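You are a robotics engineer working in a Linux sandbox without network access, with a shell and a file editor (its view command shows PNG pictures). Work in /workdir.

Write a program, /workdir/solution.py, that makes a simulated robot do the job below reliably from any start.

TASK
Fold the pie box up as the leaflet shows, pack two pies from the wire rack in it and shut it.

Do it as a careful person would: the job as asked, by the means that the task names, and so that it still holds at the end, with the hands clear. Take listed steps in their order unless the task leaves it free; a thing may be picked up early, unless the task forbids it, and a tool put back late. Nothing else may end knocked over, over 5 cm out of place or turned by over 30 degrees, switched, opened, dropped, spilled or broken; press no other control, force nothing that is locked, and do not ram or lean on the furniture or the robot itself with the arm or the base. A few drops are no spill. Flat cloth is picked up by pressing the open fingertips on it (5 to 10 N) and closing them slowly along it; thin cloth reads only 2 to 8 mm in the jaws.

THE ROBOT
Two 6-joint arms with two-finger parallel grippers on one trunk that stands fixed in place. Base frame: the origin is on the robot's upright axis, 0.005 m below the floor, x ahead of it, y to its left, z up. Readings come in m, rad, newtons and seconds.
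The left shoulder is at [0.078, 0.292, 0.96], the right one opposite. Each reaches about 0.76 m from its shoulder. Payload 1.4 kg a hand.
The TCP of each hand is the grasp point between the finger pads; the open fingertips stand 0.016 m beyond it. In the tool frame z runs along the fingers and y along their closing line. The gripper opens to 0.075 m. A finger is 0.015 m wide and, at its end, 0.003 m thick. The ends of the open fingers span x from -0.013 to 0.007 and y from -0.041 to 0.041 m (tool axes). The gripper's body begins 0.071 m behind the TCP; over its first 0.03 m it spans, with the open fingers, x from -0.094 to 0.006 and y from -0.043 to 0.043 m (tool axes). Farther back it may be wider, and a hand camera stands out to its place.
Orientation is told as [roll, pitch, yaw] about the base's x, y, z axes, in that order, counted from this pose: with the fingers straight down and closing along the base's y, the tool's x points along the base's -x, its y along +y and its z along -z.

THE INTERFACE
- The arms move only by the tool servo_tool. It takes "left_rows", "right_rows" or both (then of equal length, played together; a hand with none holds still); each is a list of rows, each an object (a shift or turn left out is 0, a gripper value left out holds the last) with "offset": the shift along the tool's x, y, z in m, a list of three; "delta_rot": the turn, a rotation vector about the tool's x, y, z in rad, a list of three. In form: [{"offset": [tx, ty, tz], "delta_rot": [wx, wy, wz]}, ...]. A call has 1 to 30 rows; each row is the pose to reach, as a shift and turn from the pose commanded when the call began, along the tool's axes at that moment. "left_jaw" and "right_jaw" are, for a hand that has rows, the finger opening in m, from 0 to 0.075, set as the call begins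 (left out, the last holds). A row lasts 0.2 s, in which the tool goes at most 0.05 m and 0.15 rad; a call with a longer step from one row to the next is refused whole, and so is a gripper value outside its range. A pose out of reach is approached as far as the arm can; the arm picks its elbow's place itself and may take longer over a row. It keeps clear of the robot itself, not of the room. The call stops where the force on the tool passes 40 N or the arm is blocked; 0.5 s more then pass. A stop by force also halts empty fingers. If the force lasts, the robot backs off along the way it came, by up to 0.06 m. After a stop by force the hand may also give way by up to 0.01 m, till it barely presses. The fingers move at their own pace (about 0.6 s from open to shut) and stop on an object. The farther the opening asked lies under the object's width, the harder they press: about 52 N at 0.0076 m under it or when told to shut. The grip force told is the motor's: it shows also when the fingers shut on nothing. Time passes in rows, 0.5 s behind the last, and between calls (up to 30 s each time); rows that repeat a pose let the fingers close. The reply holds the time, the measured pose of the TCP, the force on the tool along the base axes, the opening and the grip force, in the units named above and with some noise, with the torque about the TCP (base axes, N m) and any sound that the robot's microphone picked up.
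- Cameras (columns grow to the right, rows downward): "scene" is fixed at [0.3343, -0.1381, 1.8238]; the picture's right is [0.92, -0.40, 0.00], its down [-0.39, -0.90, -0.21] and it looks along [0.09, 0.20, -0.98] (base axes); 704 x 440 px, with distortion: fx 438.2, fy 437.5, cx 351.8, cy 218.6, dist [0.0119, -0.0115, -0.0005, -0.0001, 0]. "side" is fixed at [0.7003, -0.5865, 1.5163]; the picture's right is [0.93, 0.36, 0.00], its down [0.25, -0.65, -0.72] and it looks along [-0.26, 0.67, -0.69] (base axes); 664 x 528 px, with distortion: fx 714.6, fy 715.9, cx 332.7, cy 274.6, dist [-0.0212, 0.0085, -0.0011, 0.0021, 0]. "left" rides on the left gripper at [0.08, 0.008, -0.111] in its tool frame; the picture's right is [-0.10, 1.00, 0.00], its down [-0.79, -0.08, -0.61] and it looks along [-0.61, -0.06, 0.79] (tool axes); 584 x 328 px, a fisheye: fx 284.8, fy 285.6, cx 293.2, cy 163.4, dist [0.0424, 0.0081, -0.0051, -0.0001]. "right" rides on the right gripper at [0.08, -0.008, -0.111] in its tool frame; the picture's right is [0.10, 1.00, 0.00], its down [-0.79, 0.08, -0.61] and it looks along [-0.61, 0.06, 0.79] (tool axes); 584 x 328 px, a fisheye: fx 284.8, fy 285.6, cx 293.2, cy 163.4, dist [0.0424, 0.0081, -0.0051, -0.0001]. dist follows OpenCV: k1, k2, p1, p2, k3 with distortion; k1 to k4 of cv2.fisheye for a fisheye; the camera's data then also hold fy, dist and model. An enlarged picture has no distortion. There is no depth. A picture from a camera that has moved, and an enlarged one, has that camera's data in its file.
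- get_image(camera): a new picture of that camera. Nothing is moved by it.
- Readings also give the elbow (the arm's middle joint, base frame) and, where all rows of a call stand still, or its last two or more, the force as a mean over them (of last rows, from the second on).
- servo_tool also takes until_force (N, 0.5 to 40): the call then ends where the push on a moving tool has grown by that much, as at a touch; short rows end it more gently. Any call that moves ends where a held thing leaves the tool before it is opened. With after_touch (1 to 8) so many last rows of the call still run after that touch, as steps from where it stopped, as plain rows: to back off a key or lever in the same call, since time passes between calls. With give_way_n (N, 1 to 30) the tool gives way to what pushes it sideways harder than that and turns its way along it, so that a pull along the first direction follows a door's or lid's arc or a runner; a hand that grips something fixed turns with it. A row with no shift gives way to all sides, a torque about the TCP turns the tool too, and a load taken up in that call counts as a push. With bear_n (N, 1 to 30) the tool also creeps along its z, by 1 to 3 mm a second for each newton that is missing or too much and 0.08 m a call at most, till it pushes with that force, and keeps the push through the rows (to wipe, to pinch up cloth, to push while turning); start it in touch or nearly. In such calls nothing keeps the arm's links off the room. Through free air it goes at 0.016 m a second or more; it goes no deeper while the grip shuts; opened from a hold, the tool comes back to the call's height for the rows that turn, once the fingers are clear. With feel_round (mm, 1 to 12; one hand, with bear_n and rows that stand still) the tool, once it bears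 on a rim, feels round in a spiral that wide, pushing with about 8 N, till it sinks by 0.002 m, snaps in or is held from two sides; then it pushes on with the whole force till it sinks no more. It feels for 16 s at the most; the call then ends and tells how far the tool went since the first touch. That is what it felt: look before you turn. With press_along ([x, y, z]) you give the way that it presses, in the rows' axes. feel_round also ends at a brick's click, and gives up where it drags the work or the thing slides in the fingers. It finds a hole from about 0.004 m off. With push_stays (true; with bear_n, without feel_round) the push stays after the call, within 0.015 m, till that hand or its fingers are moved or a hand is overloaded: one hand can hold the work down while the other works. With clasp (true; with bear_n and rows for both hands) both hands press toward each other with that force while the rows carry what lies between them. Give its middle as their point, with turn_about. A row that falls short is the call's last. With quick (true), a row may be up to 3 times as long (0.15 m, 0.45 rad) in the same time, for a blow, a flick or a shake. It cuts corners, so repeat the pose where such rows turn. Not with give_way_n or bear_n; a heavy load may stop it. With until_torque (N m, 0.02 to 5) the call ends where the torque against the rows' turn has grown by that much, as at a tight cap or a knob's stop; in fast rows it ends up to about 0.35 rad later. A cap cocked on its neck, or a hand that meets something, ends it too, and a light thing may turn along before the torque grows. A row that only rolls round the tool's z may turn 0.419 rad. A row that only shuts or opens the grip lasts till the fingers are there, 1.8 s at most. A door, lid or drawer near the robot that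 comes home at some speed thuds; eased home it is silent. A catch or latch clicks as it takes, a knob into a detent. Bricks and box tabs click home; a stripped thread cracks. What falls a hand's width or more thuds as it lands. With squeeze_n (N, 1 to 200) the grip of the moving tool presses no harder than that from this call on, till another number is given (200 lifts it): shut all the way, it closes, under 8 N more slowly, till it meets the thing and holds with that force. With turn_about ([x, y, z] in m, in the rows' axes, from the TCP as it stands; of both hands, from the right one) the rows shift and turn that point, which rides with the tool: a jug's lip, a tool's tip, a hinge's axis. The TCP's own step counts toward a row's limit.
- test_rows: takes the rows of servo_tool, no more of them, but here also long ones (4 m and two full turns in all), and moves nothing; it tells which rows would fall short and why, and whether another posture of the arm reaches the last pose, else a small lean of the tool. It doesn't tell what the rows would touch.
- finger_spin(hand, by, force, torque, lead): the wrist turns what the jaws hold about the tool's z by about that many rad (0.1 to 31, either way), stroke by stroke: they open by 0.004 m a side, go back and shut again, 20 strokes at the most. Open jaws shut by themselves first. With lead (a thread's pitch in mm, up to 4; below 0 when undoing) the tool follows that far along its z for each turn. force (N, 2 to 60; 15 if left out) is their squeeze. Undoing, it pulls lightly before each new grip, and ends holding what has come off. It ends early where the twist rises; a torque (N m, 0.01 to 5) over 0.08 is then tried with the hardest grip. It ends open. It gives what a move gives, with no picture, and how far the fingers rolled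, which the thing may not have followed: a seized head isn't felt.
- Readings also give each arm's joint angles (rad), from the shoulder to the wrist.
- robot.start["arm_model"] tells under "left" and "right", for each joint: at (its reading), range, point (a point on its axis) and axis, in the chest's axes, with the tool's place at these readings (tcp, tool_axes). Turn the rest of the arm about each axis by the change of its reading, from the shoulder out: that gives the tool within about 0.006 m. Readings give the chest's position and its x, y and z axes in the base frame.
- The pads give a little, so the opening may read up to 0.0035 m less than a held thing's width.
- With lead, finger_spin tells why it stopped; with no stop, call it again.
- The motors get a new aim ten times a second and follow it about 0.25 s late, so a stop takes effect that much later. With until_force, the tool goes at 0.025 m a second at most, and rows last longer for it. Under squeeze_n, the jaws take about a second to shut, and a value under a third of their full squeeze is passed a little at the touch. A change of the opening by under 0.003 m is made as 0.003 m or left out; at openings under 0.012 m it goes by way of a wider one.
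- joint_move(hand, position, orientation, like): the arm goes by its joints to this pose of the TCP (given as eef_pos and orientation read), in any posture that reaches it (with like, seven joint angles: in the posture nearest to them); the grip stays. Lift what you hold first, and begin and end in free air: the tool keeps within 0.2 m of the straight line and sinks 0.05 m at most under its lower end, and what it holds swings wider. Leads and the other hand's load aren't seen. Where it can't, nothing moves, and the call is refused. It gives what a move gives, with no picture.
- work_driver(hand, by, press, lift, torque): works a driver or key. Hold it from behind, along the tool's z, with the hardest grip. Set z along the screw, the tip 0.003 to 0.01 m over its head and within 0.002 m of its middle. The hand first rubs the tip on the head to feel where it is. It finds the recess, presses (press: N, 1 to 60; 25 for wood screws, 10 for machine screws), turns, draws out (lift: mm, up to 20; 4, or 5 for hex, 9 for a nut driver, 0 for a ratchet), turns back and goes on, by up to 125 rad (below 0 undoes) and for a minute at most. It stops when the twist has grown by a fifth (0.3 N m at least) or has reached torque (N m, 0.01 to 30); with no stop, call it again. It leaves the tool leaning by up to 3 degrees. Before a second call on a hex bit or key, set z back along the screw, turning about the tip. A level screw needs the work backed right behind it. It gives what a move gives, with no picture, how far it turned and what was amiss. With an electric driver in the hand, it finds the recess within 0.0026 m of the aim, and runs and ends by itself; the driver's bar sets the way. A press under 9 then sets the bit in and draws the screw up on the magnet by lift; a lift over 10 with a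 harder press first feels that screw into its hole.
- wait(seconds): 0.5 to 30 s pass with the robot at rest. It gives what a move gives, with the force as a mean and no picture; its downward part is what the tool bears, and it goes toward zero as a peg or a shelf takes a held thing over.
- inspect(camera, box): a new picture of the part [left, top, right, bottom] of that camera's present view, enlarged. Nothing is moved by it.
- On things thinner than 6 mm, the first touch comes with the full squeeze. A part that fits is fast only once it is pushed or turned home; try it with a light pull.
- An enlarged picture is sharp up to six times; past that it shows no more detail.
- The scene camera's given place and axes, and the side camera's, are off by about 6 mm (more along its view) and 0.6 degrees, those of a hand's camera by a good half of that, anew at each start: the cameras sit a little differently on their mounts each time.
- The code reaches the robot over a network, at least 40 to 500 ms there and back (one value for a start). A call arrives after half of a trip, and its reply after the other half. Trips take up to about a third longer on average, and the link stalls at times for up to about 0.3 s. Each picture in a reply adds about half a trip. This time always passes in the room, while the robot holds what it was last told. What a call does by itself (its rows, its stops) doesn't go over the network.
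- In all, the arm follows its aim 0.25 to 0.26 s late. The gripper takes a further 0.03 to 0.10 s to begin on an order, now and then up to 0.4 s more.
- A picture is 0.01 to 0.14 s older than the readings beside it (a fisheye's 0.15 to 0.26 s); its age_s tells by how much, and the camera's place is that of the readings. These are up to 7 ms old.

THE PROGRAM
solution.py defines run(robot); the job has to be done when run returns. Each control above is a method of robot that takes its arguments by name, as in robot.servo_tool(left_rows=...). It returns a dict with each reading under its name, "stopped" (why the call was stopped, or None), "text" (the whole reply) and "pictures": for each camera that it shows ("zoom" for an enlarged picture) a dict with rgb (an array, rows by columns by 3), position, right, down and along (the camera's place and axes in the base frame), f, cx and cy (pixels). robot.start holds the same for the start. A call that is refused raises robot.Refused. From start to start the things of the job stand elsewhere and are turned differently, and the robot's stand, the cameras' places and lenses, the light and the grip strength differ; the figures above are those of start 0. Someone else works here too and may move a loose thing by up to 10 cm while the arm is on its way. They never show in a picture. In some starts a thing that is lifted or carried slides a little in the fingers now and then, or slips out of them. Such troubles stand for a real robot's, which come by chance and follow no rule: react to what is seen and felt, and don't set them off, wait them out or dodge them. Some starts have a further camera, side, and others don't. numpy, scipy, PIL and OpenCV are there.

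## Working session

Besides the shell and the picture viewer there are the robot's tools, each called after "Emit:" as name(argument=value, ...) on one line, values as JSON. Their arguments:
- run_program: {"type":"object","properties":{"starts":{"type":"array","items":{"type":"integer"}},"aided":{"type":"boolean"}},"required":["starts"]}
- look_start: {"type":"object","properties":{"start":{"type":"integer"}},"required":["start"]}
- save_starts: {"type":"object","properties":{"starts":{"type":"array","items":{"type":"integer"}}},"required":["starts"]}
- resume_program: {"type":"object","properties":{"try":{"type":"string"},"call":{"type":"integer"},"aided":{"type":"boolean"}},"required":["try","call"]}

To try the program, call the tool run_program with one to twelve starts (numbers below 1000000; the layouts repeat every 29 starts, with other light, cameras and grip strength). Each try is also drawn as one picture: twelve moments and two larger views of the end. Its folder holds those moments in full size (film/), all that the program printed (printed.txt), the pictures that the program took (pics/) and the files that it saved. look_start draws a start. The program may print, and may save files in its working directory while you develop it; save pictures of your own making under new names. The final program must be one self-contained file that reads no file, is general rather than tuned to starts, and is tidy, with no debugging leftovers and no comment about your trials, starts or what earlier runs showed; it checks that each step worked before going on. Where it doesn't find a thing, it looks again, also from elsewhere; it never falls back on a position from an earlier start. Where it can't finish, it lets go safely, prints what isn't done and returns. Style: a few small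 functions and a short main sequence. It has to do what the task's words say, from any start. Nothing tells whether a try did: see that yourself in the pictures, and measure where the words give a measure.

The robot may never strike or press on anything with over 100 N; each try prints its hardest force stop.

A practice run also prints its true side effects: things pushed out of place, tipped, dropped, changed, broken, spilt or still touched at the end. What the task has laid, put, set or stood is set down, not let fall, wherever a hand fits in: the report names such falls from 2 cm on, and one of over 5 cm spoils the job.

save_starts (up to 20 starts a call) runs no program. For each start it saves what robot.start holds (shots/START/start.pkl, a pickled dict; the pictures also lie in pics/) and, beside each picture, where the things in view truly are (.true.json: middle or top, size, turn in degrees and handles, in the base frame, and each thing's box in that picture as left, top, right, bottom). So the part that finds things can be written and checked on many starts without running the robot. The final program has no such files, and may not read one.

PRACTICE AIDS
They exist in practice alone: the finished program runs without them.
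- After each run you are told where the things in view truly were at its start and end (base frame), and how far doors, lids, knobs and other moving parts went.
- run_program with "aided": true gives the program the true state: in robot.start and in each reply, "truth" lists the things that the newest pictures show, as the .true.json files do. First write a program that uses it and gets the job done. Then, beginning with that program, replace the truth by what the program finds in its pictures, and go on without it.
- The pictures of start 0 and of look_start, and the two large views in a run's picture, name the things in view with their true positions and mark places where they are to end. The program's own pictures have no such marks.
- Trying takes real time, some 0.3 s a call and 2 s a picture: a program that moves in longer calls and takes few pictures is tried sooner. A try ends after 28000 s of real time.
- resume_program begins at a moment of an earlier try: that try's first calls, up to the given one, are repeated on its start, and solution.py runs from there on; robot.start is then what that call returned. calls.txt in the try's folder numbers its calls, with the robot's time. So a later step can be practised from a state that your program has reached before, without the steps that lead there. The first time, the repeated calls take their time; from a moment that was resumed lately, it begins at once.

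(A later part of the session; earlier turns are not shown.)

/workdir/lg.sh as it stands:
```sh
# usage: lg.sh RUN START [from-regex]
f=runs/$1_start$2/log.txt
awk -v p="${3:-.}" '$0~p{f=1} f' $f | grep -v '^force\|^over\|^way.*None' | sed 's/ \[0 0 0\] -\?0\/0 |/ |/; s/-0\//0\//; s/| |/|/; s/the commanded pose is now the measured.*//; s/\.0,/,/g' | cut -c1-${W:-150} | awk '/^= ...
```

Emit:
run_program(starts=[12,31,34,42,53,55,60,64], aided=true)

```text
start 12: the program ran to its end; ended at 2833 s after 1390 calls; force stops 1, the hardest at 40 N; side effects: bx pie1 broken; bx pie2 broken; picture: runs/071_start12/film.png
truly, at the start (base frame, m): pie box middle [0.376, 0.159, 0.727], turned 4.0 degrees; pie middle [0.391, -0.166, 0.755], turned -136.0 degrees; pie box inside top [0.376, 0.16, 0.729], turned 4.0 degrees; pie middle [0.458, -0.11, 0.754], turned -143.0 degrees; wire rack middle [0.425, -0.138, 0.734], turned 130.0 degrees; pie box left side middle [0.269, 0.152, 0.727], turned to 0.0 degrees (shut 90.0, open 0.0); pie box inner wall middle [0.386, 0.007, 0.727], turned to -0.0 degrees (shut 90.0, open 0.0); pie box left back ear middle [0.263, 0.246, 0.727], turned to 0.0 degrees (shut 90.0, open 0.0); pie box wall top middle [0.384, 0.035, 0.727], turned to -0.0 degrees (shut 90.0, open 0.0); pie box left front ear middle [0.275, 0.057, 0.727], turned to -0.0 degrees (shut 90.0, open 0.0); pie box back wall middle [0.37, 0.253, 0.727], turned to -0.0 degrees (shut 90.0, open 0.0); pie box front wall middle [0.382, 0.064, 0.727], turned to -0.0 degrees (shut 90.0, open 0.0); pie box left lid wing middle [0.268, 0.339, 0.727], turned to 0.0 degrees (shut 90.0, open 0.0); pie box right side middle [0.483, 0.165, 0.727], turned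 to -0.0 degrees (shut 90.0, open 0.0); pie box lid middle [0.364, 0.342, 0.727], turned to -0.0 degrees (shut 90.0, open 0.0); pie box right back ear middle [0.477, 0.259, 0.727], turned to 0.0 degrees (shut 90.0, open 0.0)
truly, at the end (base frame, m): pie box middle [0.393, 0.027, 0.727], turned 9.0 degrees; pie middle [0.428, 0.05, 0.741], turned -167.0 degrees; pie box inside top [0.393, 0.029, 0.729], turned 9.0 degrees; pie middle [0.372, 0.042, 0.737], turned 12.0 degrees; napkin middle [0.502, -0.395, 0.747], its own corners [[0.451, -0.422, 0.728], [0.522, -0.484, 0.732], [0.566, -0.444, 0.73], [0.491, -0.267, 0.728]], 28% lying open; wire rack middle [0.428, -0.141, 0.734], turned 127.0 degrees; pie box lid flap middle [0.379, 0.115, 0.91], turned to -47.0 degrees (shut 90.0, open 0.0)
truly, parts that move: pie box left side turns from 90 (shut) to 0 (open) degrees: 0 at the start, 0 to 148.3 on the way, 89.6 at the end; pie box inner wall turns from 90 (shut) to 0 (open) degrees: -0 at the start, -0 to 105.9 on the way, 86.8 at the end; pie box left back ear turns from 90 (shut) to 0 (open) degrees: 0 at the start, -34.3 to 159.4 on the way, 88.9 at the end; pie box wall top turns from 90 (shut) to 0 (open) degrees: -0 at the start, -0.1 to 98.3 on the way, 92.4 at the end; pie box left front ear turns from 90 (shut) to 0 (open) degrees: -0 at the start, -34.4 to 159.6 on the way, 89.6 at the end; pie box back wall turns from 90 (shut) to 0 (open) degrees: -0 at the start, -1.7 to 90.5 on the way, 51 at the end; pie box front wall turns from 90 (shut) to 0 (open) degrees: -0 at the start, -1.4 to 90.6 on the way, 89.5 at the end; pie box left lid wing turns from 90 (shut) to 0 (open) degrees: 0 at the start, 0 to 153.8 on the way, 91.2 at the end

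start 31: the program ran to its end; ended at 3557 s after 1473 calls; force stops 2, the hardest at 43 N; side effects: pie box on the floor; bx pie1 on the floor; bx pie2 broken; picture: runs/071_start31/film.png
truly, at the start (base frame, m): pie box middle [0.491, 0.314, 0.735], turned 47.0 degrees; pie middle [0.712, 0.156, 0.762], turned -70.0 degrees; pie box inside top [0.489, 0.315, 0.737], turned 47.0 degrees; pie middle [0.746, 0.075, 0.763], turned -63.0 degrees; pie box left back ear middle [0.349, 0.301, 0.735], turned to 0.0 degrees (shut 90.0, open 0.0); pie box left lid wing middle [0.288, 0.372, 0.735], turned to 0.0 degrees (shut 90.0, open 0.0); pie box back wall middle [0.422, 0.379, 0.735], turned to -0.0 degrees (shut 90.0, open 0.0); pie box lid middle [0.356, 0.44, 0.735], turned to 0.0 degrees (shut 90.0, open 0.0); pie box left side middle [0.417, 0.236, 0.735], turned to 0.0 degrees (shut 90.0, open 0.0); pie box lid flap middle [0.295, 0.499, 0.735], turned to 0.0 degrees (shut 90.0, open 0.0); pie box right lid wing middle [0.42, 0.513, 0.735], turned to 0.0 degrees (shut 90.0, open 0.0); pie box right back ear middle [0.495, 0.457, 0.735], turned to 0.0 degrees (shut 90.0, open 0.0); pie box left front ear middle [0.487, 0.171, 0.735], turned to -0.0 degrees (shut 90.0, open 0.0); pie box right side middle [0.564, 0.392, 0.735], turned to -0.0 degrees (shut 90.0, open 0.0); pie box front wall middle [0.56, 0.249, 0.735], turned to -0.0 degrees (shut 90.0, open 0.0); pie box wall top middle [0.581, 0.23, 0.735], turned to -0.0 degrees (shut 90.0, open 0.0)
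truly, at the end (base frame, m): pie box middle [0.269, -0.011, 0.039], turned -36.0 degrees; pie middle [0.609, 0.033, 0.018], turned 22.0 degrees; pie box inside top [0.271, -0.009, 0.04], turned -36.0 degrees; pie middle [0.272, 0.017, 0.048], turned 147.0 degrees; teal t-shirt middle [-0.065, 0.637, 0.757], its own corners (two of the hem, then the upper outer ends) [[-0.1, 0.553, 0.736], [-0.011, 0.577, 0.749], [0.039, 0.633, 0.745], [-0.168, 0.667, 0.735]], the middle of its top edge [0.023, 0.706, 0.748], 24% lying open
truly, parts that move: pie box left back ear turns from 90 (shut) to 0 (open) degrees: 0 at the start, -31.5 to 159.4 on the way, 88.7 at the end; pie box left lid wing turns from 90 (shut) to 0 (open) degrees: 0 at the start, 0 to 152.9 on the way, 87.9 at the end; pie box back wall turns from 90 (shut) to 0 (open) degrees: -0 at the start, -1.1 to 90.5 on the way, 49.7 at the end; pie box lid turns from 90 (shut) to 0 (open) degrees: 0 at the start, -4.3 to 91 on the way, 53.2 at the end; pie box left side turns from 90 (shut) to 0 (open) degrees: 0 at the start, 0 to 147.9 on the way, 89.5 at the end; pie box lid flap turns from 90 (shut) to 0 (open) degrees: 0 at the start, -39.5 to 104.5 on the way, -1 at the end; pie box right lid wing turns from 90 (shut) to 0 (open) degrees: 0 at the start, 0 to 153.8 on the way, 90.2 at the end; pie box right back ear turns from 90 (shut) to 0 (open) degrees: 0 at the start, -23.4 to 159.8 on the way, 89.1 at the end

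start 34: the program ran to its end; ended at 2375 s after 1078 calls; force stops 0; side effects: bx rack was pushed out of place; picture: runs/071_start34/film.png
truly, at the start (base frame, m): pie box middle [0.43, 0.155, 0.727], turned 32.0 degrees; pie middle [0.702, -0.114, 0.755], turned 11.0 degrees; pie box inside top [0.429, 0.156, 0.729], turned 32.0 degrees; pie middle [0.614, -0.125, 0.754], turned 4.0 degrees; pie box back wall middle [0.38, 0.235, 0.727], turned to -0.0 degrees (shut 90.0, open 0.0); pie box left back ear middle [0.29, 0.178, 0.727], turned to 0.0 degrees (shut 90.0, open 0.0); pie box lid middle [0.333, 0.311, 0.727], turned to 0.0 degrees (shut 90.0, open 0.0); pie box left lid wing middle [0.25, 0.263, 0.727], turned to 0.0 degrees (shut 90.0, open 0.0); pie box left side middle [0.339, 0.098, 0.727], turned to 0.0 degrees (shut 90.0, open 0.0); pie box right back ear middle [0.471, 0.291, 0.727], turned to 0.0 degrees (shut 90.0, open 0.0); pie box right lid wing middle [0.413, 0.365, 0.727], turned to 0.0 degrees (shut 90.0, open 0.0); pie box lid flap middle [0.288, 0.383, 0.727], turned to 0.0 degrees (shut 90.0, open 0.0); pie box right side middle [0.521, 0.212, 0.727], turned to -0.0 degrees (shut 90.0, open 0.0); pie box front wall middle [0.48, 0.074, 0.727], turned to -0.0 degrees (shut 90.0, open 0.0); pie box left front ear middle [0.39, 0.018, 0.727], turned to -0.0 degrees (shut 90.0, open 0.0); pie box wall top middle [0.496, 0.05, 0.727], turned to -0.0 degrees (shut 90.0, open 0.0)
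truly, at the end (base frame, m): pie box middle [0.39, 0.148, 0.727], turned 5.0 degrees; pie middle [0.421, 0.155, 0.742], turned 5.0 degrees; pie box inside top [0.39, 0.15, 0.729], turned 5.0 degrees; pie middle [0.564, 0.003, 0.753], turned 10.0 degrees; pie box lid flap middle [0.371, 0.383, 0.822], turned to 57.0 degrees (shut 90.0, open 0.0); pie box left lid wing middle [0.299, 0.31, 0.794], turned to 90.0 degrees (shut 90.0, open 0.0); pie box lid middle [0.376, 0.321, 0.775], turned to -1.0 degrees (shut 90.0, open 0.0); teal t-shirt middle [0.057, 0.653, 0.749], its own corners (two of the hem, then the upper outer ends) [[0.006, 0.577, 0.727], [0.097, 0.583, 0.741], [0.157, 0.627, 0.737], [-0.038, 0.702, 0.727]], the middle of its top edge [0.157, 0.703, 0.74], 24% lying open; pie box right lid wing middle [0.453, 0.323, 0.794], turned to 89.3 degrees (shut 90.0, open 0.0); pie box left back ear middle [0.332, 0.209, 0.753], turned to 90.3 degrees (shut 90.0, open 0.0); pie box back wall middle [0.383, 0.24, 0.738], turned to 25.2 degrees (shut 90.0, open 0.0); pie box right back ear middle [0.438, 0.218, 0.753], turned to 90.2 degrees (shut 90.0, open 0.0); pie box left side middle [0.309, 0.141, 0.753], turned to 89.7 degrees (shut 90.0, open 0.0)
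truly, parts that move: pie box back wall turns from 90 (shut) to 0 (open) degrees: -0 at the start, -2.7 to 77.2 on the way, 25.2 at the end; pie box left back ear turns from 90 (shut) to 0 (open) degrees: 0 at the start, -23.8 to 159.3 on the way, 90.3 at the end; pie box lid turns from 90 (shut) to 0 (open) degrees: 0 at the start, -1 to 4.2 on the way, -1 at the end; pie box left lid wing turns from 90 (shut) to 0 (open) degrees: 0 at the start, 0 to 153.9 on the way, 90 at the end; pie box left side turns from 90 (shut) to 0 (open) degrees: 0 at the start, 0 to 144.7 on the way, 89.7 at the end; pie box right back ear turns from 90 (shut) to 0 (open) degrees: 0 at the start, -40.7 to 159.2 on the way, 90.2 at the end; pie box right lid wing turns from 90 (shut) to 0 (open) degrees: 0 at the start, 0 to 154.7 on the way, 89.3 at the end; pie box lid flap turns from 90 (shut) to 0 (open) degrees: 0 at the start, -12.7 to 102.7 on the way, 57 at the end

start 42: the program ran to its end; ended at 2412 s after 1103 calls; force stops 0; side effects: none; picture: runs/071_start42/film.png
truly, at the start (base frame, m): pie box middle [0.443, 0.043, 0.729], turned 8.0 degrees; pie middle [0.692, -0.088, 0.755], turned 53.0 degrees; pie box inside top [0.443, 0.045, 0.73], turned 8.0 degrees; pie middle [0.634, -0.154, 0.755], turned 46.0 degrees; pie box left front ear middle [0.349, -0.065, 0.729], turned to -0.0 degrees (shut 90.0, open 0.0); pie box left back ear middle [0.324, 0.123, 0.729], turned to 0.0 degrees (shut 90.0, open 0.0); pie box left lid wing middle [0.323, 0.216, 0.729], turned to 0.0 degrees (shut 90.0, open 0.0); pie box left side middle [0.337, 0.029, 0.729], turned to 0.0 degrees (shut 90.0, open 0.0); pie box back wall middle [0.43, 0.137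, 0.729], turned to -0.0 degrees (shut 90.0, open 0.0); pie box inner wall middle [0.463, -0.107, 0.729], turned to -0.0 degrees (shut 90.0, open 0.0); pie box wall top middle [0.459, -0.079, 0.729], turned to -0.0 degrees (shut 90.0, open 0.0); pie box front wall middle [0.455, -0.05, 0.729], turned to -0.0 degrees (shut 90.0, open 0.0); pie box lid middle [0.418, 0.226, 0.729], turned to -0.0 degrees (shut 90.0, open 0.0); pie box lid flap middle [0.407, 0.31, 0.729], turned to 0.0 degrees (shut 90.0, open 0.0); pie box right back ear middle [0.536, 0.151, 0.729], turned to 0.0 degrees (shut 90.0, open 0.0); pie box right lid wing middle [0.513, 0.242, 0.729], turned to 0.0 degrees (shut 90.0, open 0.0)
truly, at the end (base frame, m): pie box middle [0.381, 0.014, 0.729], turned 16.0 degrees; pie middle [0.412, 0.029, 0.744], turned -163.0 degrees; pie box inside top [0.381, 0.015, 0.73], turned 16.0 degrees; pie middle [0.349, 0.009, 0.744], turned -164.0 degrees; teal t-shirt middle [0.06, 0.566, 0.75], its own corners (two of the hem, then the upper outer ends) [[0.004, 0.494, 0.729], [0.096, 0.493, 0.742], [0.159, 0.533, 0.738], [-0.031, 0.622, 0.728]], the middle of its top edge [0.164, 0.608, 0.741], 24% lying open
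truly, parts that move: pie box left front ear turns from 90 (shut) to 0 (open) degrees: -0 at the start, -28.8 to 159.3 on the way, 89.6 at the end; pie box left back ear turns from 90 (shut) to 0 (open) degrees: 0 at the start, -28.7 to 160 on the way, 89.6 at the end; pie box left lid wing turns from 90 (shut) to 0 (open) degrees: 0 at the start, 0 to 152.5 on the way, 89.2 at the end; pie box left side turns from 90 (shut) to 0 (open) degrees: 0 at the start, 0 to 147 on the way, 90 at the end; pie box back wall turns from 90 (shut) to 0 (open) degrees: -0 at the start, -1.9 to 90.5 on the way, 87.1 at the end; pie box inner wall turns from 90 (shut) to 0 (open) degrees: -0 at the start, -0 to 109.8 on the way, 87.9 at the end; pie box wall top turns from 90 (shut) to 0 (open) degrees: -0 at the start, -0.1 to 98.4 on the way, 91.3 at the end; pie box front wall turns from 90 (shut) to 0 (open) degrees: -0 at the start, -1.4 to 90.6 on the way, 89.4 at the end

start 53: the program ran to its end; ended at 2447 s after 1113 calls; force stops 0; side effects: none; picture: runs/071_start53/film.png
truly, at the start (base frame, m): pie box middle [0.451, 0.182, 0.739], turned 50.0 degrees; pie middle [0.612, -0.008, 0.765], turned -171.0 degrees; pie box inside top [0.45, 0.183, 0.741], turned 50.0 degrees; pie middle [0.7, -0.001, 0.765], turned -178.0 degrees; pie box back wall middle [0.378, 0.243, 0.739], turned to -0.0 degrees (shut 90.0, open 0.0); pie box lid middle [0.31, 0.3, 0.739], turned to -0.0 degrees (shut 90.0, open 0.0); pie box left back ear middle [0.31, 0.16, 0.739], turned to 0.0 degrees (shut 90.0, open 0.0); pie box right back ear middle [0.448, 0.324, 0.739], turned to 0.0 degrees (shut 90.0, open 0.0); pie box left lid wing middle [0.246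, 0.229, 0.739], turned to 0.0 degrees (shut 90.0, open 0.0); pie box right lid wing middle [0.37, 0.376, 0.739], turned to 0.0 degrees (shut 90.0, open 0.0); pie box left side middle [0.382, 0.1, 0.739], turned to 0.0 degrees (shut 90.0, open 0.0); pie box right side middle [0.52, 0.263, 0.739], turned to -0.0 degrees (shut 90.0, open 0.0); pie box lid flap middle [0.245, 0.355, 0.739], turned to 0.0 degrees (shut 90.0, open 0.0); pie box front wall middle [0.523, 0.12, 0.739], turned to -0.0 degrees (shut 90.0, open 0.0); pie box left front ear middle [0.455, 0.038, 0.739], turned to -0.0 degrees (shut 90.0, open 0.0); pie box right front ear middle [0.592, 0.202, 0.739], turned to -0.0 degrees (shut 90.0, open 0.0)
truly, at the end (base frame, m): pie box middle [0.52, 0.129, 0.739], turned 28.0 degrees; pie middle [0.546, 0.149, 0.754], turned -151.0 degrees; pie box inside top [0.519, 0.13, 0.741], turned 28.0 degrees; pie middle [0.489, 0.118, 0.754], turned 28.0 degrees; box leaflet middle [0.53, 0.515, 0.87], turned -39.0 degrees; teal t-shirt middle [-0.036, 0.632, 0.761], its own corners (two of the hem, then the upper outer ends) [[-0.074, 0.55, 0.739], [0.015, 0.57, 0.753], [0.067, 0.624, 0.749], [-0.138, 0.665, 0.739]], the middle of its top edge [0.054, 0.698, 0.752], 24% lying open
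truly, parts that move: pie box back wall turns from 90 (shut) to 0 (open) degrees: -0 at the start, -1.3 to 90.5 on the way, 87.4 at the end; pie box lid turns from 90 (shut) to 0 (open) degrees: -0 at the start, -2.9 to 90.4 on the way, 90.4 at the end; pie box left back ear turns from 90 (shut) to 0 (open) degrees: 0 at the start, -43.7 to 159.5 on the way, 89.6 at the end; pie box right back ear turns from 90 (shut) to 0 (open) degrees: 0 at the start, -37.1 to 159.5 on the way, 89.6 at the end; pie box left lid wing turns from 90 (shut) to 0 (open) degrees: 0 at the start, 0 to 152.6 on the way, 89.4 at the end; pie box right lid wing turns from 90 (shut) to 0 (open) degrees: 0 at the start, 0 to 154.7 on the way, 89.5 at the end; pie box left side turns from 90 (shut) to 0 (open) degrees: 0 at the start, 0 to 150.5 on the way, 89.2 at the end; pie box right side turns from 90 (shut) to 0 (open) degrees: -0 at the start, -0 to 148.9 on the way, 89.2 at the end

start 55: the program ran to its end; ended at 2963 s after 1284 calls; force stops 0; side effects: bx pie1 broken; bx pie2 broken; picture: runs/071_start55/film.png
truly, at the start (base frame, m): pie box middle [0.339, 0.125, 0.738], turned 23.0 degrees; pie middle [0.609, -0.05, 0.765], turned 25.0 degrees; pie box inside top [0.338, 0.127, 0.74], turned 23.0 degrees; pie middle [0.526, -0.082, 0.765], turned 18.0 degrees; pie box back wall middle [0.302, 0.212, 0.738], turned to -0.0 degrees (shut 90.0, open 0.0); pie box left side middle [0.24, 0.083, 0.738], turned to 0.0 degrees (shut 90.0, open 0.0); pie box left back ear middle [0.204, 0.17, 0.738], turned to 0.0 degrees (shut 90.0, open 0.0); pie box front wall middle [0.376, 0.038, 0.738], turned to -0.0 degrees (shut 90.0, open 0.0); pie box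 right side middle [0.438, 0.167, 0.738], turned to -0.0 degrees (shut 90.0, open 0.0); pie box right back ear middle [0.4, 0.254, 0.738], turned to 0.0 degrees (shut 90.0, open 0.0); pie box lid middle [0.267, 0.295, 0.738], turned to 0.0 degrees (shut 90.0, open 0.0); pie box left front ear middle [0.278, -0.004, 0.738], turned to -0.0 degrees (shut 90.0, open 0.0); pie box wall top middle [0.387, 0.012, 0.738], turned to -0.0 degrees (shut 90.0, open 0.0); pie box left lid wing middle [0.177, 0.26, 0.738], turned to 0.0 degrees (shut 90.0, open 0.0); pie box right front ear middle [0.475, 0.08, 0.738], turned to -0.0 degrees (shut 90.0, open 0.0); pie box right lid wing middle [0.354, 0.335, 0.738], turned to 0.0 degrees (shut 90.0, open 0.0)
truly, at the end (base frame, m): pie box middle [0.515, 0.104, 0.738], turned 29.0 degrees; pie middle [0.545, 0.123, 0.75], turned 28.0 degrees; pie box inside top [0.514, 0.106, 0.74], turned 29.0 degrees; pie middle [0.49, 0.091, 0.748], turned -148.0 degrees; pie box lid flap middle [0.396, 0.324, 0.822], turned to -6.3 degrees (shut 90.0, open 0.0); teal t-shirt middle [-0.038, 0.643, 0.76], its own corners (two of the hem, then the upper outer ends) [[-0.088, 0.567, 0.739], [0.003, 0.574, 0.752], [0.063, 0.618, 0.748], [-0.134, 0.692, 0.738]], the middle of its top edge [0.062, 0.694, 0.751], 24% lying open; box leaflet middle [0.526, 0.421, 0.87], turned -39.0 degrees; pie box left lid wing middle [0.368, 0.215, 0.807], turned to 89.6 degrees (shut 90.0, open 0.0); pie box lid middle [0.433, 0.256, 0.789], turned to -1.9 degrees (shut 90.0, open 0.0); pie box right lid wing middle [0.502, 0.288, 0.807], turned to 92.0 degrees (shut 90.0, open 0.0)
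truly, parts that move: pie box back wall turns from 90 (shut) to 0 (open) degrees: -0 at the start, -2.6 to 78.7 on the way, 26.8 at the end; pie box left side turns from 90 (shut) to 0 (open) degrees: 0 at the start, 0 to 150.4 on the way, 89.1 at the end; pie box left back ear turns from 90 (shut) to 0 (open) degrees: 0 at the start, -43 to 159.8 on the way, 90.4 at the end; pie box front wall turns from 90 (shut) to 0 (open) degrees: -0 at the start, -2.7 to 90.6 on the way, 89.4 at the end; pie box right side turns from 90 (shut) to 0 (open) degrees: -0 at the start, -0 to 150.5 on the way, 89.1 at the end; pie box right back ear turns from 90 (shut) to 0 (open) degrees: 0 at the start, -43.3 to 159.5 on the way, 90.1 at the end; pie box lid turns from 90 (shut) to 0 (open) degrees: 0 at the start, -6.5 to 4.8 on the way, -1.9 at the end; pie box left front ear turns from 90 (shut) to 0 (open) degrees: -0 at the start, -43.1 to 160.5 on the way, 89.6 at the end

start 60: the program ran to its end; ended at 1734 s after 877 calls; force stops 1, the hardest at 40 N; side effects: none; picture: runs/071_start60/film.png
truly, at the start (base frame, m): pie box middle [0.491, 0.314, 0.725], turned 47.0 degrees; pie middle [0.712, 0.156, 0.752], turned -70.0 degrees; pie box inside top [0.489, 0.315, 0.727], turned 47.0 degrees; pie middle [0.746, 0.075, 0.753], turned -63.0 degrees; pie box left lid wing middle [0.288, 0.372, 0.725], turned to 0.0 degrees (shut 90.0, open 0.0); pie box left back ear middle [0.349, 0.301, 0.725], turned to 0.0 degrees (shut 90.0, open 0.0); pie box lid middle [0.356, 0.44, 0.725], turned to 0.0 degrees (shut 90.0, open 0.0); pie box back wall middle [0.422, 0.379, 0.725], turned to -0.0 degrees (shut 90.0, open 0.0); pie box left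 side middle [0.417, 0.236, 0.725], turned to 0.0 degrees (shut 90.0, open 0.0); pie box left front ear middle [0.487, 0.171, 0.725], turned to -0.0 degrees (shut 90.0, open 0.0); pie box lid flap middle [0.295, 0.499, 0.725], turned to 0.0 degrees (shut 90.0, open 0.0); pie box right lid wing middle [0.42, 0.513, 0.725], turned to 0.0 degrees (shut 90.0, open 0.0); pie box right back ear middle [0.495, 0.457, 0.725], turned to 0.0 degrees (shut 90.0, open 0.0); pie box front wall middle [0.56, 0.249, 0.725], turned to -0.0 degrees (shut 90.0, open 0.0); pie box right side middle [0.564, 0.392, 0.725], turned to -0.0 degrees (shut 90.0, open 0.0); pie box wall top middle [0.581, 0.23, 0.725], turned to -0.0 degrees (shut 90.0, open 0.0)
truly, at the end (base frame, m): pie box middle [0.517, 0.16, 0.725], turned 8.0 degrees; pie middle [0.712, 0.156, 0.752], turned -70.0 degrees; pie box inside top [0.517, 0.162, 0.727], turned 8.0 degrees; pie middle [0.746, 0.075, 0.753], turned -63.0 degrees; pie box left lid wing middle [0.396, 0.332, 0.725], turned to 0.0 degrees (shut 90.0, open 0.0); teal t-shirt middle [-0.065, 0.637, 0.747], its own corners (two of the hem, then the upper outer ends) [[-0.1, 0.553, 0.725], [-0.011, 0.577, 0.739], [0.039, 0.633, 0.735], [-0.168, 0.667, 0.725]], the middle of its top edge [0.023, 0.706, 0.738], 24% lying open; pie box lid flap middle [0.48, 0.427, 0.725], turned to 0.0 degrees (shut 90.0, open 0.0); pie box lid middle [0.492, 0.343, 0.725], turned to -0.0 degrees (shut 90.0, open 0.0); pie box left back ear middle [0.414, 0.212, 0.761], turned to 90.6 degrees (shut 90.0, open 0.0)
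truly, parts that move: pie box left lid wing turns from 90 (shut) to 0 (open) degrees: 0 at the start, 0 to 0 on the way, 0 at the end; pie box left back ear turns from 90 (shut) to 0 (open) degrees: 0 at the start, -21 to 159.4 on the way, 90.6 at the end; pie box lid turns from 90 (shut) to 0 (open) degrees: 0 at the start, -0.1 to 0.5 on the way, -0 at the end; pie box back wall turns from 90 (shut) to 0 (open) degrees: -0 at the start, -1 to 1.6 on the way, 0 at the end; pie box left side turns from 90 (shut) to 0 (open) degrees: 0 at the start, 0 to 143.9 on the way, 21.6 at the end; pie box left front ear turns from 90 (shut) to 0 (open) degrees: -0 at the start, -21.1 to 160.1 on the way, 41.1 at the end; pie box lid flap turns from 90 (shut) to 0 (open) degrees: 0 at the start, 0 to 0 on the way, 0 at the end; pie box right lid wing turns from 90 (shut) to 0 (open) degrees: 0 at the start, 0 to 0.9 on the way, 0.9 at the end

start 64: the program ran to its end; ended at 1623 s after 768 calls; force stops 0; side effects: none; picture: runs/071_start64/film.png
truly, at the start (base frame, m): pie box middle [0.514, 0.036, 0.728], turned 20.0 degrees; pie middle [0.589, -0.25, 0.754], turned 16.0 degrees; pie box inside top [0.513, 0.038, 0.73], turned 20.0 degrees; pie middle [0.673, -0.222, 0.754], turned 23.0 degrees; teal t-shirt middle [0.145, 0.568, 0.75], its own corners (two of the hem, then the upper outer ends) [[0.081, 0.504, 0.728], [0.172, 0.492, 0.742], [0.24, 0.524, 0.738], [0.061, 0.634, 0.728]], the middle of its top edge [0.253, 0.598, 0.741], 24% lying open; pie box lid flap middle [0.423, 0.29, 0.728], turned to 0.0 degrees (shut 90.0, open 0.0); pie box lid middle [0.452, 0.21, 0.728], turned to 0.0 degrees (shut 90.0, open 0.0); pie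 box right lid wing middle [0.541, 0.245, 0.728], turned to 0.0 degrees (shut 90.0, open 0.0); pie box left lid wing middle [0.36, 0.18, 0.728], turned to 0.0 degrees (shut 90.0, open 0.0); pie box back wall middle [0.482, 0.126, 0.728], turned to -0.0 degrees (shut 90.0, open 0.0)
truly, at the end (base frame, m): pie box middle [0.424, -0.009, 0.728], turned 5.0 degrees; pie middle [0.589, -0.25, 0.754], turned 16.0 degrees; pie box inside top [0.423, -0.008, 0.73], turned 5.0 degrees; pie middle [0.673, -0.222, 0.754], turned 23.0 degrees; teal t-shirt middle [0.145, 0.568, 0.75], its own corners (two of the hem, then the upper outer ends) [[0.081, 0.504, 0.728], [0.172, 0.492, 0.742], [0.24, 0.524, 0.738], [0.061, 0.634, 0.728]], the middle of its top edge [0.253, 0.598, 0.741], 24% lying open; pie box lid flap middle [0.401, 0.234, 0.824], turned to 0.0 degrees (shut 90.0, open 0.0); pie box left lid wing middle [0.312, 0.153, 0.786], turned to 1.4 degrees (shut 90.0, open 0.0)
truly, parts that move: pie box lid flap turns from 90 (shut) to 0 (open) degrees: 0 at the start, 0 to 0 on the way, 0 at the end; pie box lid turns from 90 (shut) to 0 (open) degrees: 0 at the start, -1 to 2.2 on the way, -1 at the end; pie box right lid wing turns from 90 (shut) to 0 (open) degrees: 0 at the start, 0 to 0.1 on the way, 0.1 at the end; pie box left lid wing turns from 90 (shut) to 0 (open) degrees: 0 at the start, 0 to 1.5 on the way, 1.4 at the end; pie box back wall turns from 90 (shut) to 0 (open) degrees: -0 at the start, -1.4 to 81.2 on the way, 29.4 at the end; pie box right back ear turns from 90 (shut) to 0 (open) degrees: 0 at the start, -21.6 to 158.5 on the way, 89.8 at the end; pie box left back ear turns from 90 (shut) to 0 (open) degrees: 0 at the start, -35.1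 to 159.1 on the way, 90 at the end; pie box right side turns from 90 (shut) to 0 (open) degrees: -0 at the start, -0 to 144 on the way, 89.3 at the end
```

```bash
cd /workdir; cat x.out; echo ---12; ./lg.sh 071 12 'tip_box ..back' 2>/dev/null || bash lg.sh 071 12 'tip_box ..back'
```

```text
068:12 11 [ 0.6  0.4 -0. ] 0.51 RB-11>-4
068:12 14 [0.4 0.6 0. ] 0.50 RF92>96
068:12 15 [ 0.5  0.3 -0.1] 0.46 LB92>-13
068:12 20 [-0.9  0.5  0.2] 0.46 WT91>81 IW89>98
068:12 23 [-1.9  1.7  0.2] 0.54 LID-1>-5 FL-4>-0
068:12 24 [-1.7  1.8  0.4] 0.51 BW28>33 LID-1>-8
068:12 27 [-1.6  2.   0.4] 0.48 WT94>90 IW85>90
068:12 28 [-1.3  1.9  0.3] 0.49 WT94>90 IW85>90
068:12 29 [-1.4  1.6  0.3] 0.47 WT94>90 IW85>90
068:12 30 [13.2 -0.2 -3.3] 0.48 BW79>50
068:12 31 [-2.1  1.   0.2] 0.43 IW85>90 RW89>94
068:12 32 [19.5 -1.4 -5. ] 0.43 BW89>50 LID20>16
068:12 33 [-2.4  0.7  0.1] 0.41 IW86>90 BW48>53 LID20>13 FL50>55
068:12 34 [ 7.7 -1.5  0.1] 0.45 BW75>49
068:12 35 [ 7.5 -1.2  0.2] 0.41 IW86>90 BW75>50
068:12 36 [-2.1 -1.7  0. ] 0.43 
068:12 37 mean [ 0.86  0.47 -0.12] max [19.54  1.97  5.05] q 0.41
068:31 6 [0.2 0.  0.1] 0.72 RS9>7 WT-0>5
068:31 7 [ 0.4 -0.3 -0. ] 0.71 WT-0>5
068:31 8 [ 0.1  0.  -0. ] 0.69 WT-0>5
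068:31 21 [-0.1  0.1 -0. ] 0.54 RF90>81
068:31 22 [-0.1 -0.3 -0.1] 0.55 WT90>80 IW89>99
---12

== tip_box ('back wall', 84) ck617 way 1.1 [410 150 -85]; plan 0.00 [r, 0, left side, 0, 30, 1]; led c624 [32 15 4] 0/3 |e[-4 -2 2] w2 P[0 1 -1]; look 0.50 err(-1 0 0) c632 [-5 -3 0] 0/0 |; plan 0.89 [l, 0.89, right side, 0, -15, -1]; led c642 [-1 4 4] 0/3 |BW30 |e[-1 2 2] w2 P[0 0 0]; look 0.48 err(-1 0 0) c650 [-2 3 0] -1/0 |; 
== fold_in ('left wing',) ck651 way 1.2 [485  70 -73]; plan 0.00 [l, 0, left side, -20, 0, -1]; led c658 [95 69 4] 13/3 |e[0 2 1] w2 P[0 0 0]; look 0.53 err(-2 0 0) c666 [1 0 0] 0/0 |; plan 1.26 [l, 1.13, 156, 34, -8, -70, -1, 45, r, 0.09, 30, 0, 90, -18, 0]; ready c675 [2 0 0] 0/0 |e[0 0 0] w70 P[-1 0 1]; turned c679 [2 0 0] 0/0 |LW154 FL-16 |e[-1 1 0] w2 P[1 0 0]; look 0.55 err(-2 0 0 LID-0>-5) c689 [2 0 0] 0/0 |BW27 LW90 FL-5; 
== fold_in ('right wing',) ck690 plan 1.57 [l, 1.47, 105, 34, 8, 90, 1, 0, r, 0.09, 30, 0, 90, -18, 0]; ready c699 [2 0 0] 0/0 |e[-1 3 -1] w34 P[0 1 0]; turned c703 [1 0 0] 0/0 |RW104 |e[-2 1 -2] w2 P[0 1 0]; look 0.51 err(-2 0 0) c713 [2 0 0] 0/0 |LID-2 RW58; 
== fold_in ('right wing',) ck714 plan 1.24 [l, 1.13, 135, 34, 8, 70, 1, 25, r, 0.09, 30, 0, 90, -18, 0]; ready c723 [2 0 0] 0/0 |e[-1 2 2] w54 P[0 0 -1]; turned c727 [1 1 0] -1/0 |RW135 |e[-2 3 1] w2 P[1 0 0]; look 0.51 err(-2 0 0) c737 [1 1 0] 0/0 |RW80; 
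== fold_in ('right wing',) ck738 plan 2.44 [l, 2.31, 156, 34, 8, 60, 1, 0, r, 0.09, 30, 0, 90, -18, 0]; ready c747 [2 0 0] 0/0 |e[-1 2 2] w34 P[0 0 -1]; turned c751 [1 0 0] 0/0 |LID3 RW155 |e[-1 -2 -5] w2 P[0 0 1]; look 0.52 err(-1 0 0 LID-0>-6) c761 [2 0 0] 0/0 |BW24 LID-0 RW90; 
== fold_in ('right wing',) ck762 plan 2.42 [l, 2.3, 156, 34, 8, 60, 1, 0, r, 0.09, 30, 0, 90, -18, 0]; ready c771 [2 0 0] 0/0 |e[-2 1 2] w34 P[0 0 -1]; turned c775 [1 0 0] 0/0 |RW155 |e[-2 -2 -5] w2 P[0 0 1]; look 0.51 err(-2 0 0) c785 [2 0 0] 0/0 |RW90; 
== fold_flap () ck786 plan 0.81 [l, 0.38, 104, 20, 0, 0, 1, 25, r, 0.28, 0, -35, 90, -18, 30]; ready c794 [1 0 0] 0/0 |e[0 2 0] w54 P[-1 0 1]; turned c798 [1 0 0] 0/0 |FL101 |e[0 1 3] w2 P[-1 0 -1]; look 0.50 err(-1 0 0) c808 [1 0 0] 0/0 |FL56; rack 0.59; pie 1.00; pie 1.00; 
== pack_pie () ck817 plan 1.09 [l, 1.09, 90, 30, 1]; hover 0.76 [ 1.   0.  -0.9 -5.9]; pie 3.5 c826 [1 0 0] 0/0 |e[1 3 1] w42 P[0 0 0]; set c830 [1 0 0] 0/0 |e[0 0 -1] w42 P[0 0 0]; look 0.48 err(-2 1 0) c838 [2 2 0] 0/0 |; rack 0.58; pie 1.00; pie 0.89; 
== pack_pie () ck847 plan 0.54 [r, 0.54, -90, 30, 1]; hover 0.65 [ 1.  -0.  -1.1 -9.9]; pie 3.8 c856 [2 0 0] 0/0 |e[1 2 1] w42 P[0 0 0]; set c860 [2 -1 0] 0/0 |e[1 0 2] w42 P[0 0 0]; look 0.47 err(-2 1 0) c868 [2 -1 0] 0/0 |; rack 0.58; pie 0.98; pie 0.92; 
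== shut_lid () ck877 plan 0.40 [l, 0.11, 0, 1, r, 0.15, -25, 0, 55]; released c902 [2 -1 0] 0/0 |e[-1 0 -1] w72 P[1 0 -2]; tucked c946 [16 1 0] -1/0 |e[-1 4 9] w51 P[7 0 -22]; pressed c954 [15 2 0] -1/0 |FL-95 |e[0 4 8] w46 P[7 -1 -22]; up c955 [15 2 0] -1/0 |BW84 LID66 FL-51 |e[-5 1 -2] w46 P[0 0 0]; look 0.43 err(-2 0 0 FL-47>5) c961 [15 2 0] -1/0 |BW50 LID44 FL-47; 
== square_side ('left side',) ck962 plan 0.02 [r, 0.02, left side, 20, 30, 1]; led c969 [2 -3 4] 1/3 |e[0 0 4] w2 P[-1 0 -2]; look 0.38 err(-2 1 0 FL-47>2) c977 [1 -2 0] 0/0 |; 
== fold_in ('left wing',) ck978 plan 1.43 [l, 0.22, 156, 34, -8, -110, -1, 0, r, 0.68, 0, 0, -45, 35, 15] check 0.30 0.31 4; ready c987 [2 -1 0] 0/0 |e[0 2 2] w34 P[0 0 -1]; NOTE c990 ['stopped in row 10 (right hand): the force on the tool passed its limit at 40 N (the readings are from after the stop); ; TROUBLE stopped in row 10 (right hand): the force on the tool passed its limit at 40 N (the readings are from after the stop); ; look 0.38 err(-2 1 0 FL-48>29) c1001 [2 9 0] 11/0 |BW42 LID36 LW92; 
== square_side ('right side',) ck1002 way 0.4 [385 150 -85]; plan 0.01 [r, 0.01, left side, 20, 15, 1]; led c1010 [-125 -69 4] -22/2 |e[5 -3 0] w2 P[0 1 -1]; look 0.45 err(-2 0 0 FL-48>-37) c1019 [6 -1 0] 0/0 |; plan 0.26 [r, 0.26, right side, -20, -40, -1]; led c1027 [1 4 4] -1/3 |e[0 2 1] w2 P[0 0 0]; look 0.42 err(-2 0 0 FL-48>-35) c1035 [0 3 0] -1/0 |; 
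== fold_in ('right wing',) ck1036 way 1.4 [385  70 -73]; plan 0.01 [r, 0.01, left side, 20, 15, 1]; led c1044 [74 -14 4] 14/3 |e[-2 -4 0] w2 P[0 0 -1]; look 0.48 err(-2 1 0 LID36>32 FL-48>-39) c1052 [-4 -5 0] 0/0 |; plan 1.39 [l, 0.39, 156, 34, 8, 80, 1, 0, r, 0.44, 30, -35, 45, -18, 30] check 0.33 0.33 1; ready c1061 [2 -1 0] 0/0 |e[-1 2 3] w34 P[0 0 -1]; turned c1065 [1 -2 0] 1/0 |BW39 RW155 |e[-4 -1 -1] w2 P[0 1 -1]; look 0.49 err(-2 1 0 LID36>32 FL-48>-39) c1076 [1 -2 0] 1/0 |BW42 RW90; 
== shut_lid () ck1077 plan 0.55 [l, 0.34, -15, 1, r, 0.05, 0, 0, 55]; released c1100 [2 -1 0] 0/0 |e[0 0 2] w73 P[2 0 0]; tucked c1130 [15 2 0] 0/0 |e[-1 0 0] w52 P[1 -1 -2]; pressed c1133 [17 1 0] 0/0 |e[-3 0 3] w48 P[2 -1 -4]; up c1134 [18 1 0] 0/0 |BW84 LID66 |e[-2 -1 0] w48 P[0 0 0]; look 0.45 err(-2 1 0 FL-48>-43) c1141 [18 2 0] 0/0 |BW51 LID49; 
== square_side ('left side',) ck1142 plan 0.02 [r, 0.02, left side, 20, 30, 1]; led c1149 [3 -4 4] 0/3 |e[2 -2 1] w2 P[-1 0 -1]; look 0.44 err(-2 1 0 FL-48>-41) c1157 [2 -4 0] 0/0 |; 
== square_side ('right side',) ck1158 plan 0.25 [r, 0.25, right side, 0, -40, -1]; led c1166 [1 1 5] -1/3 |e[1 -1 -3] w2 P[1 0 1]; look 0.44 err(-2 1 0 LID48>43 FL-48>-42) c1175 [1 0 0] -1/0 |; 
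== fold_in ('right wing',) ck1176 plan 1.99 [l, 0.31, 156, 34, 8, 100, 1, 0, r, 0.45, 30, -35, 45, -18, 30] check 0.26 0.18 78; ready c1185 [2 -1 0] 0/0 |LB87 |e[0 0 2] w34 P[0 0 0]; turned c1189 [4 1 0] -3/0 |LID45 RW145 |e[-1 10 0] w3 P[-1 -1 1]; look 0.42 err(-2 1 0 FL-48>-42) c1199 [5 1 0] -3/0 |BW48 RW87; 
== shut_lid () ck1200 plan 0.33 [l, 0.11, -15, 1, r, 0.06, 0, 0, 55]; released c1222 [4 -1 0] 0/0 |BW88 LID57 |e[0 4 2] w71 P[2 0 0]; tucked c1255 [15 -2 0] 0/0 |e[-1 0 0] w52 P[0 -1 -2]; pressed c1258 [17 -2 0] 0/0 |e[-3 0 3] w48 P[1 -1 -3]; up c1259 [17 -2 0] 0/0 |BW84 LID67 |e[-2 0 -2] w48 P[0 0 0]; look 0.29 err(-24 1 0 BW51>81 LID50>21 FL-48>11 RW88>92) c1266 [18 -2 0] 0/0 |BW51 LID50; 
== square_side ('left side',) ck1267 plan 0.16 [r, 0.16, left side, 20, 40, 1]; led c1274 [24 -5 4] 0/3 |e[1 -1 0] w2 P[0 0 0]; look 0.41 err(-2 1 0 LID49>45 FL-48>5) c1282 [23 -4 0] 0/0 |; 
== square_side ('right side',) ck1283 plan 0.05 [r, 0.05, right side, 0, -40, -1]; led c1291 [2 3 4] -1/3 |e[1 2 2] w2 P[0 0 0]; look 0.44 err(-2 1 0 FL-48>-40) c1299 [2 2 0] -1/0 |; 
== fold_in ('right wing',) ck1300 plan 2.25 [l, 0.47, 156, 34, 8, 100, 1, 0, r, 0.46, 30, -35, 45, -18, 30] check 0.26 0.19 57; ready c1309 [2 -1 0] 0/0 |LB87 |e[1 1 2] w34 P[0 0 -1]; turned c1313 [4 1 0] -3/0 |LID46 RW143 |e[0 10 -2] w3 P[-1 -1 1]; look 0.43 err(-2 1 0 FL-48>-41) c1323 [5 1 0] -3/0 |BW48 RW87; 
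== shut_lid () ck1324 plan 0.33 [l, 0.1, -15, 1, r, 0.07, 0, 0, 55]; released c1346 [5 -1 0] 0/0 |BW87 LID57 |e[-1 -1 3] w72 P[3 0 0]; tucked c1376 [15 0 0] 0/0 |e[-1 0 0] w52 P[1 0 -2]; pressed c1379 [18 0 0] 0/0 |e[-2 1 3] w48 P[1 -1 -3]; up c1381 [18 0 0] 0/0 |BW84 LID66 |e[-2 -1 -1] w48 P[0 0 0]; look 0.29 err(6 1 0 BW51>47 FL-47>-36) c1387 [18 0 0] 0/0 |BW51 LID50; EXC Trouble('it did not stay as it should') [('run', 1741), ('main', 1748), ('close_lid', 1643), ('attempt', 1593)]; END [('-17 38 14', 1), ('-18 -19 10', 3)] LS90 RS90 LF90 LB89 RB89 FW90 WT92 IW87 BW51 LID50 LW91 FL-47 RW88 RF90; 
```

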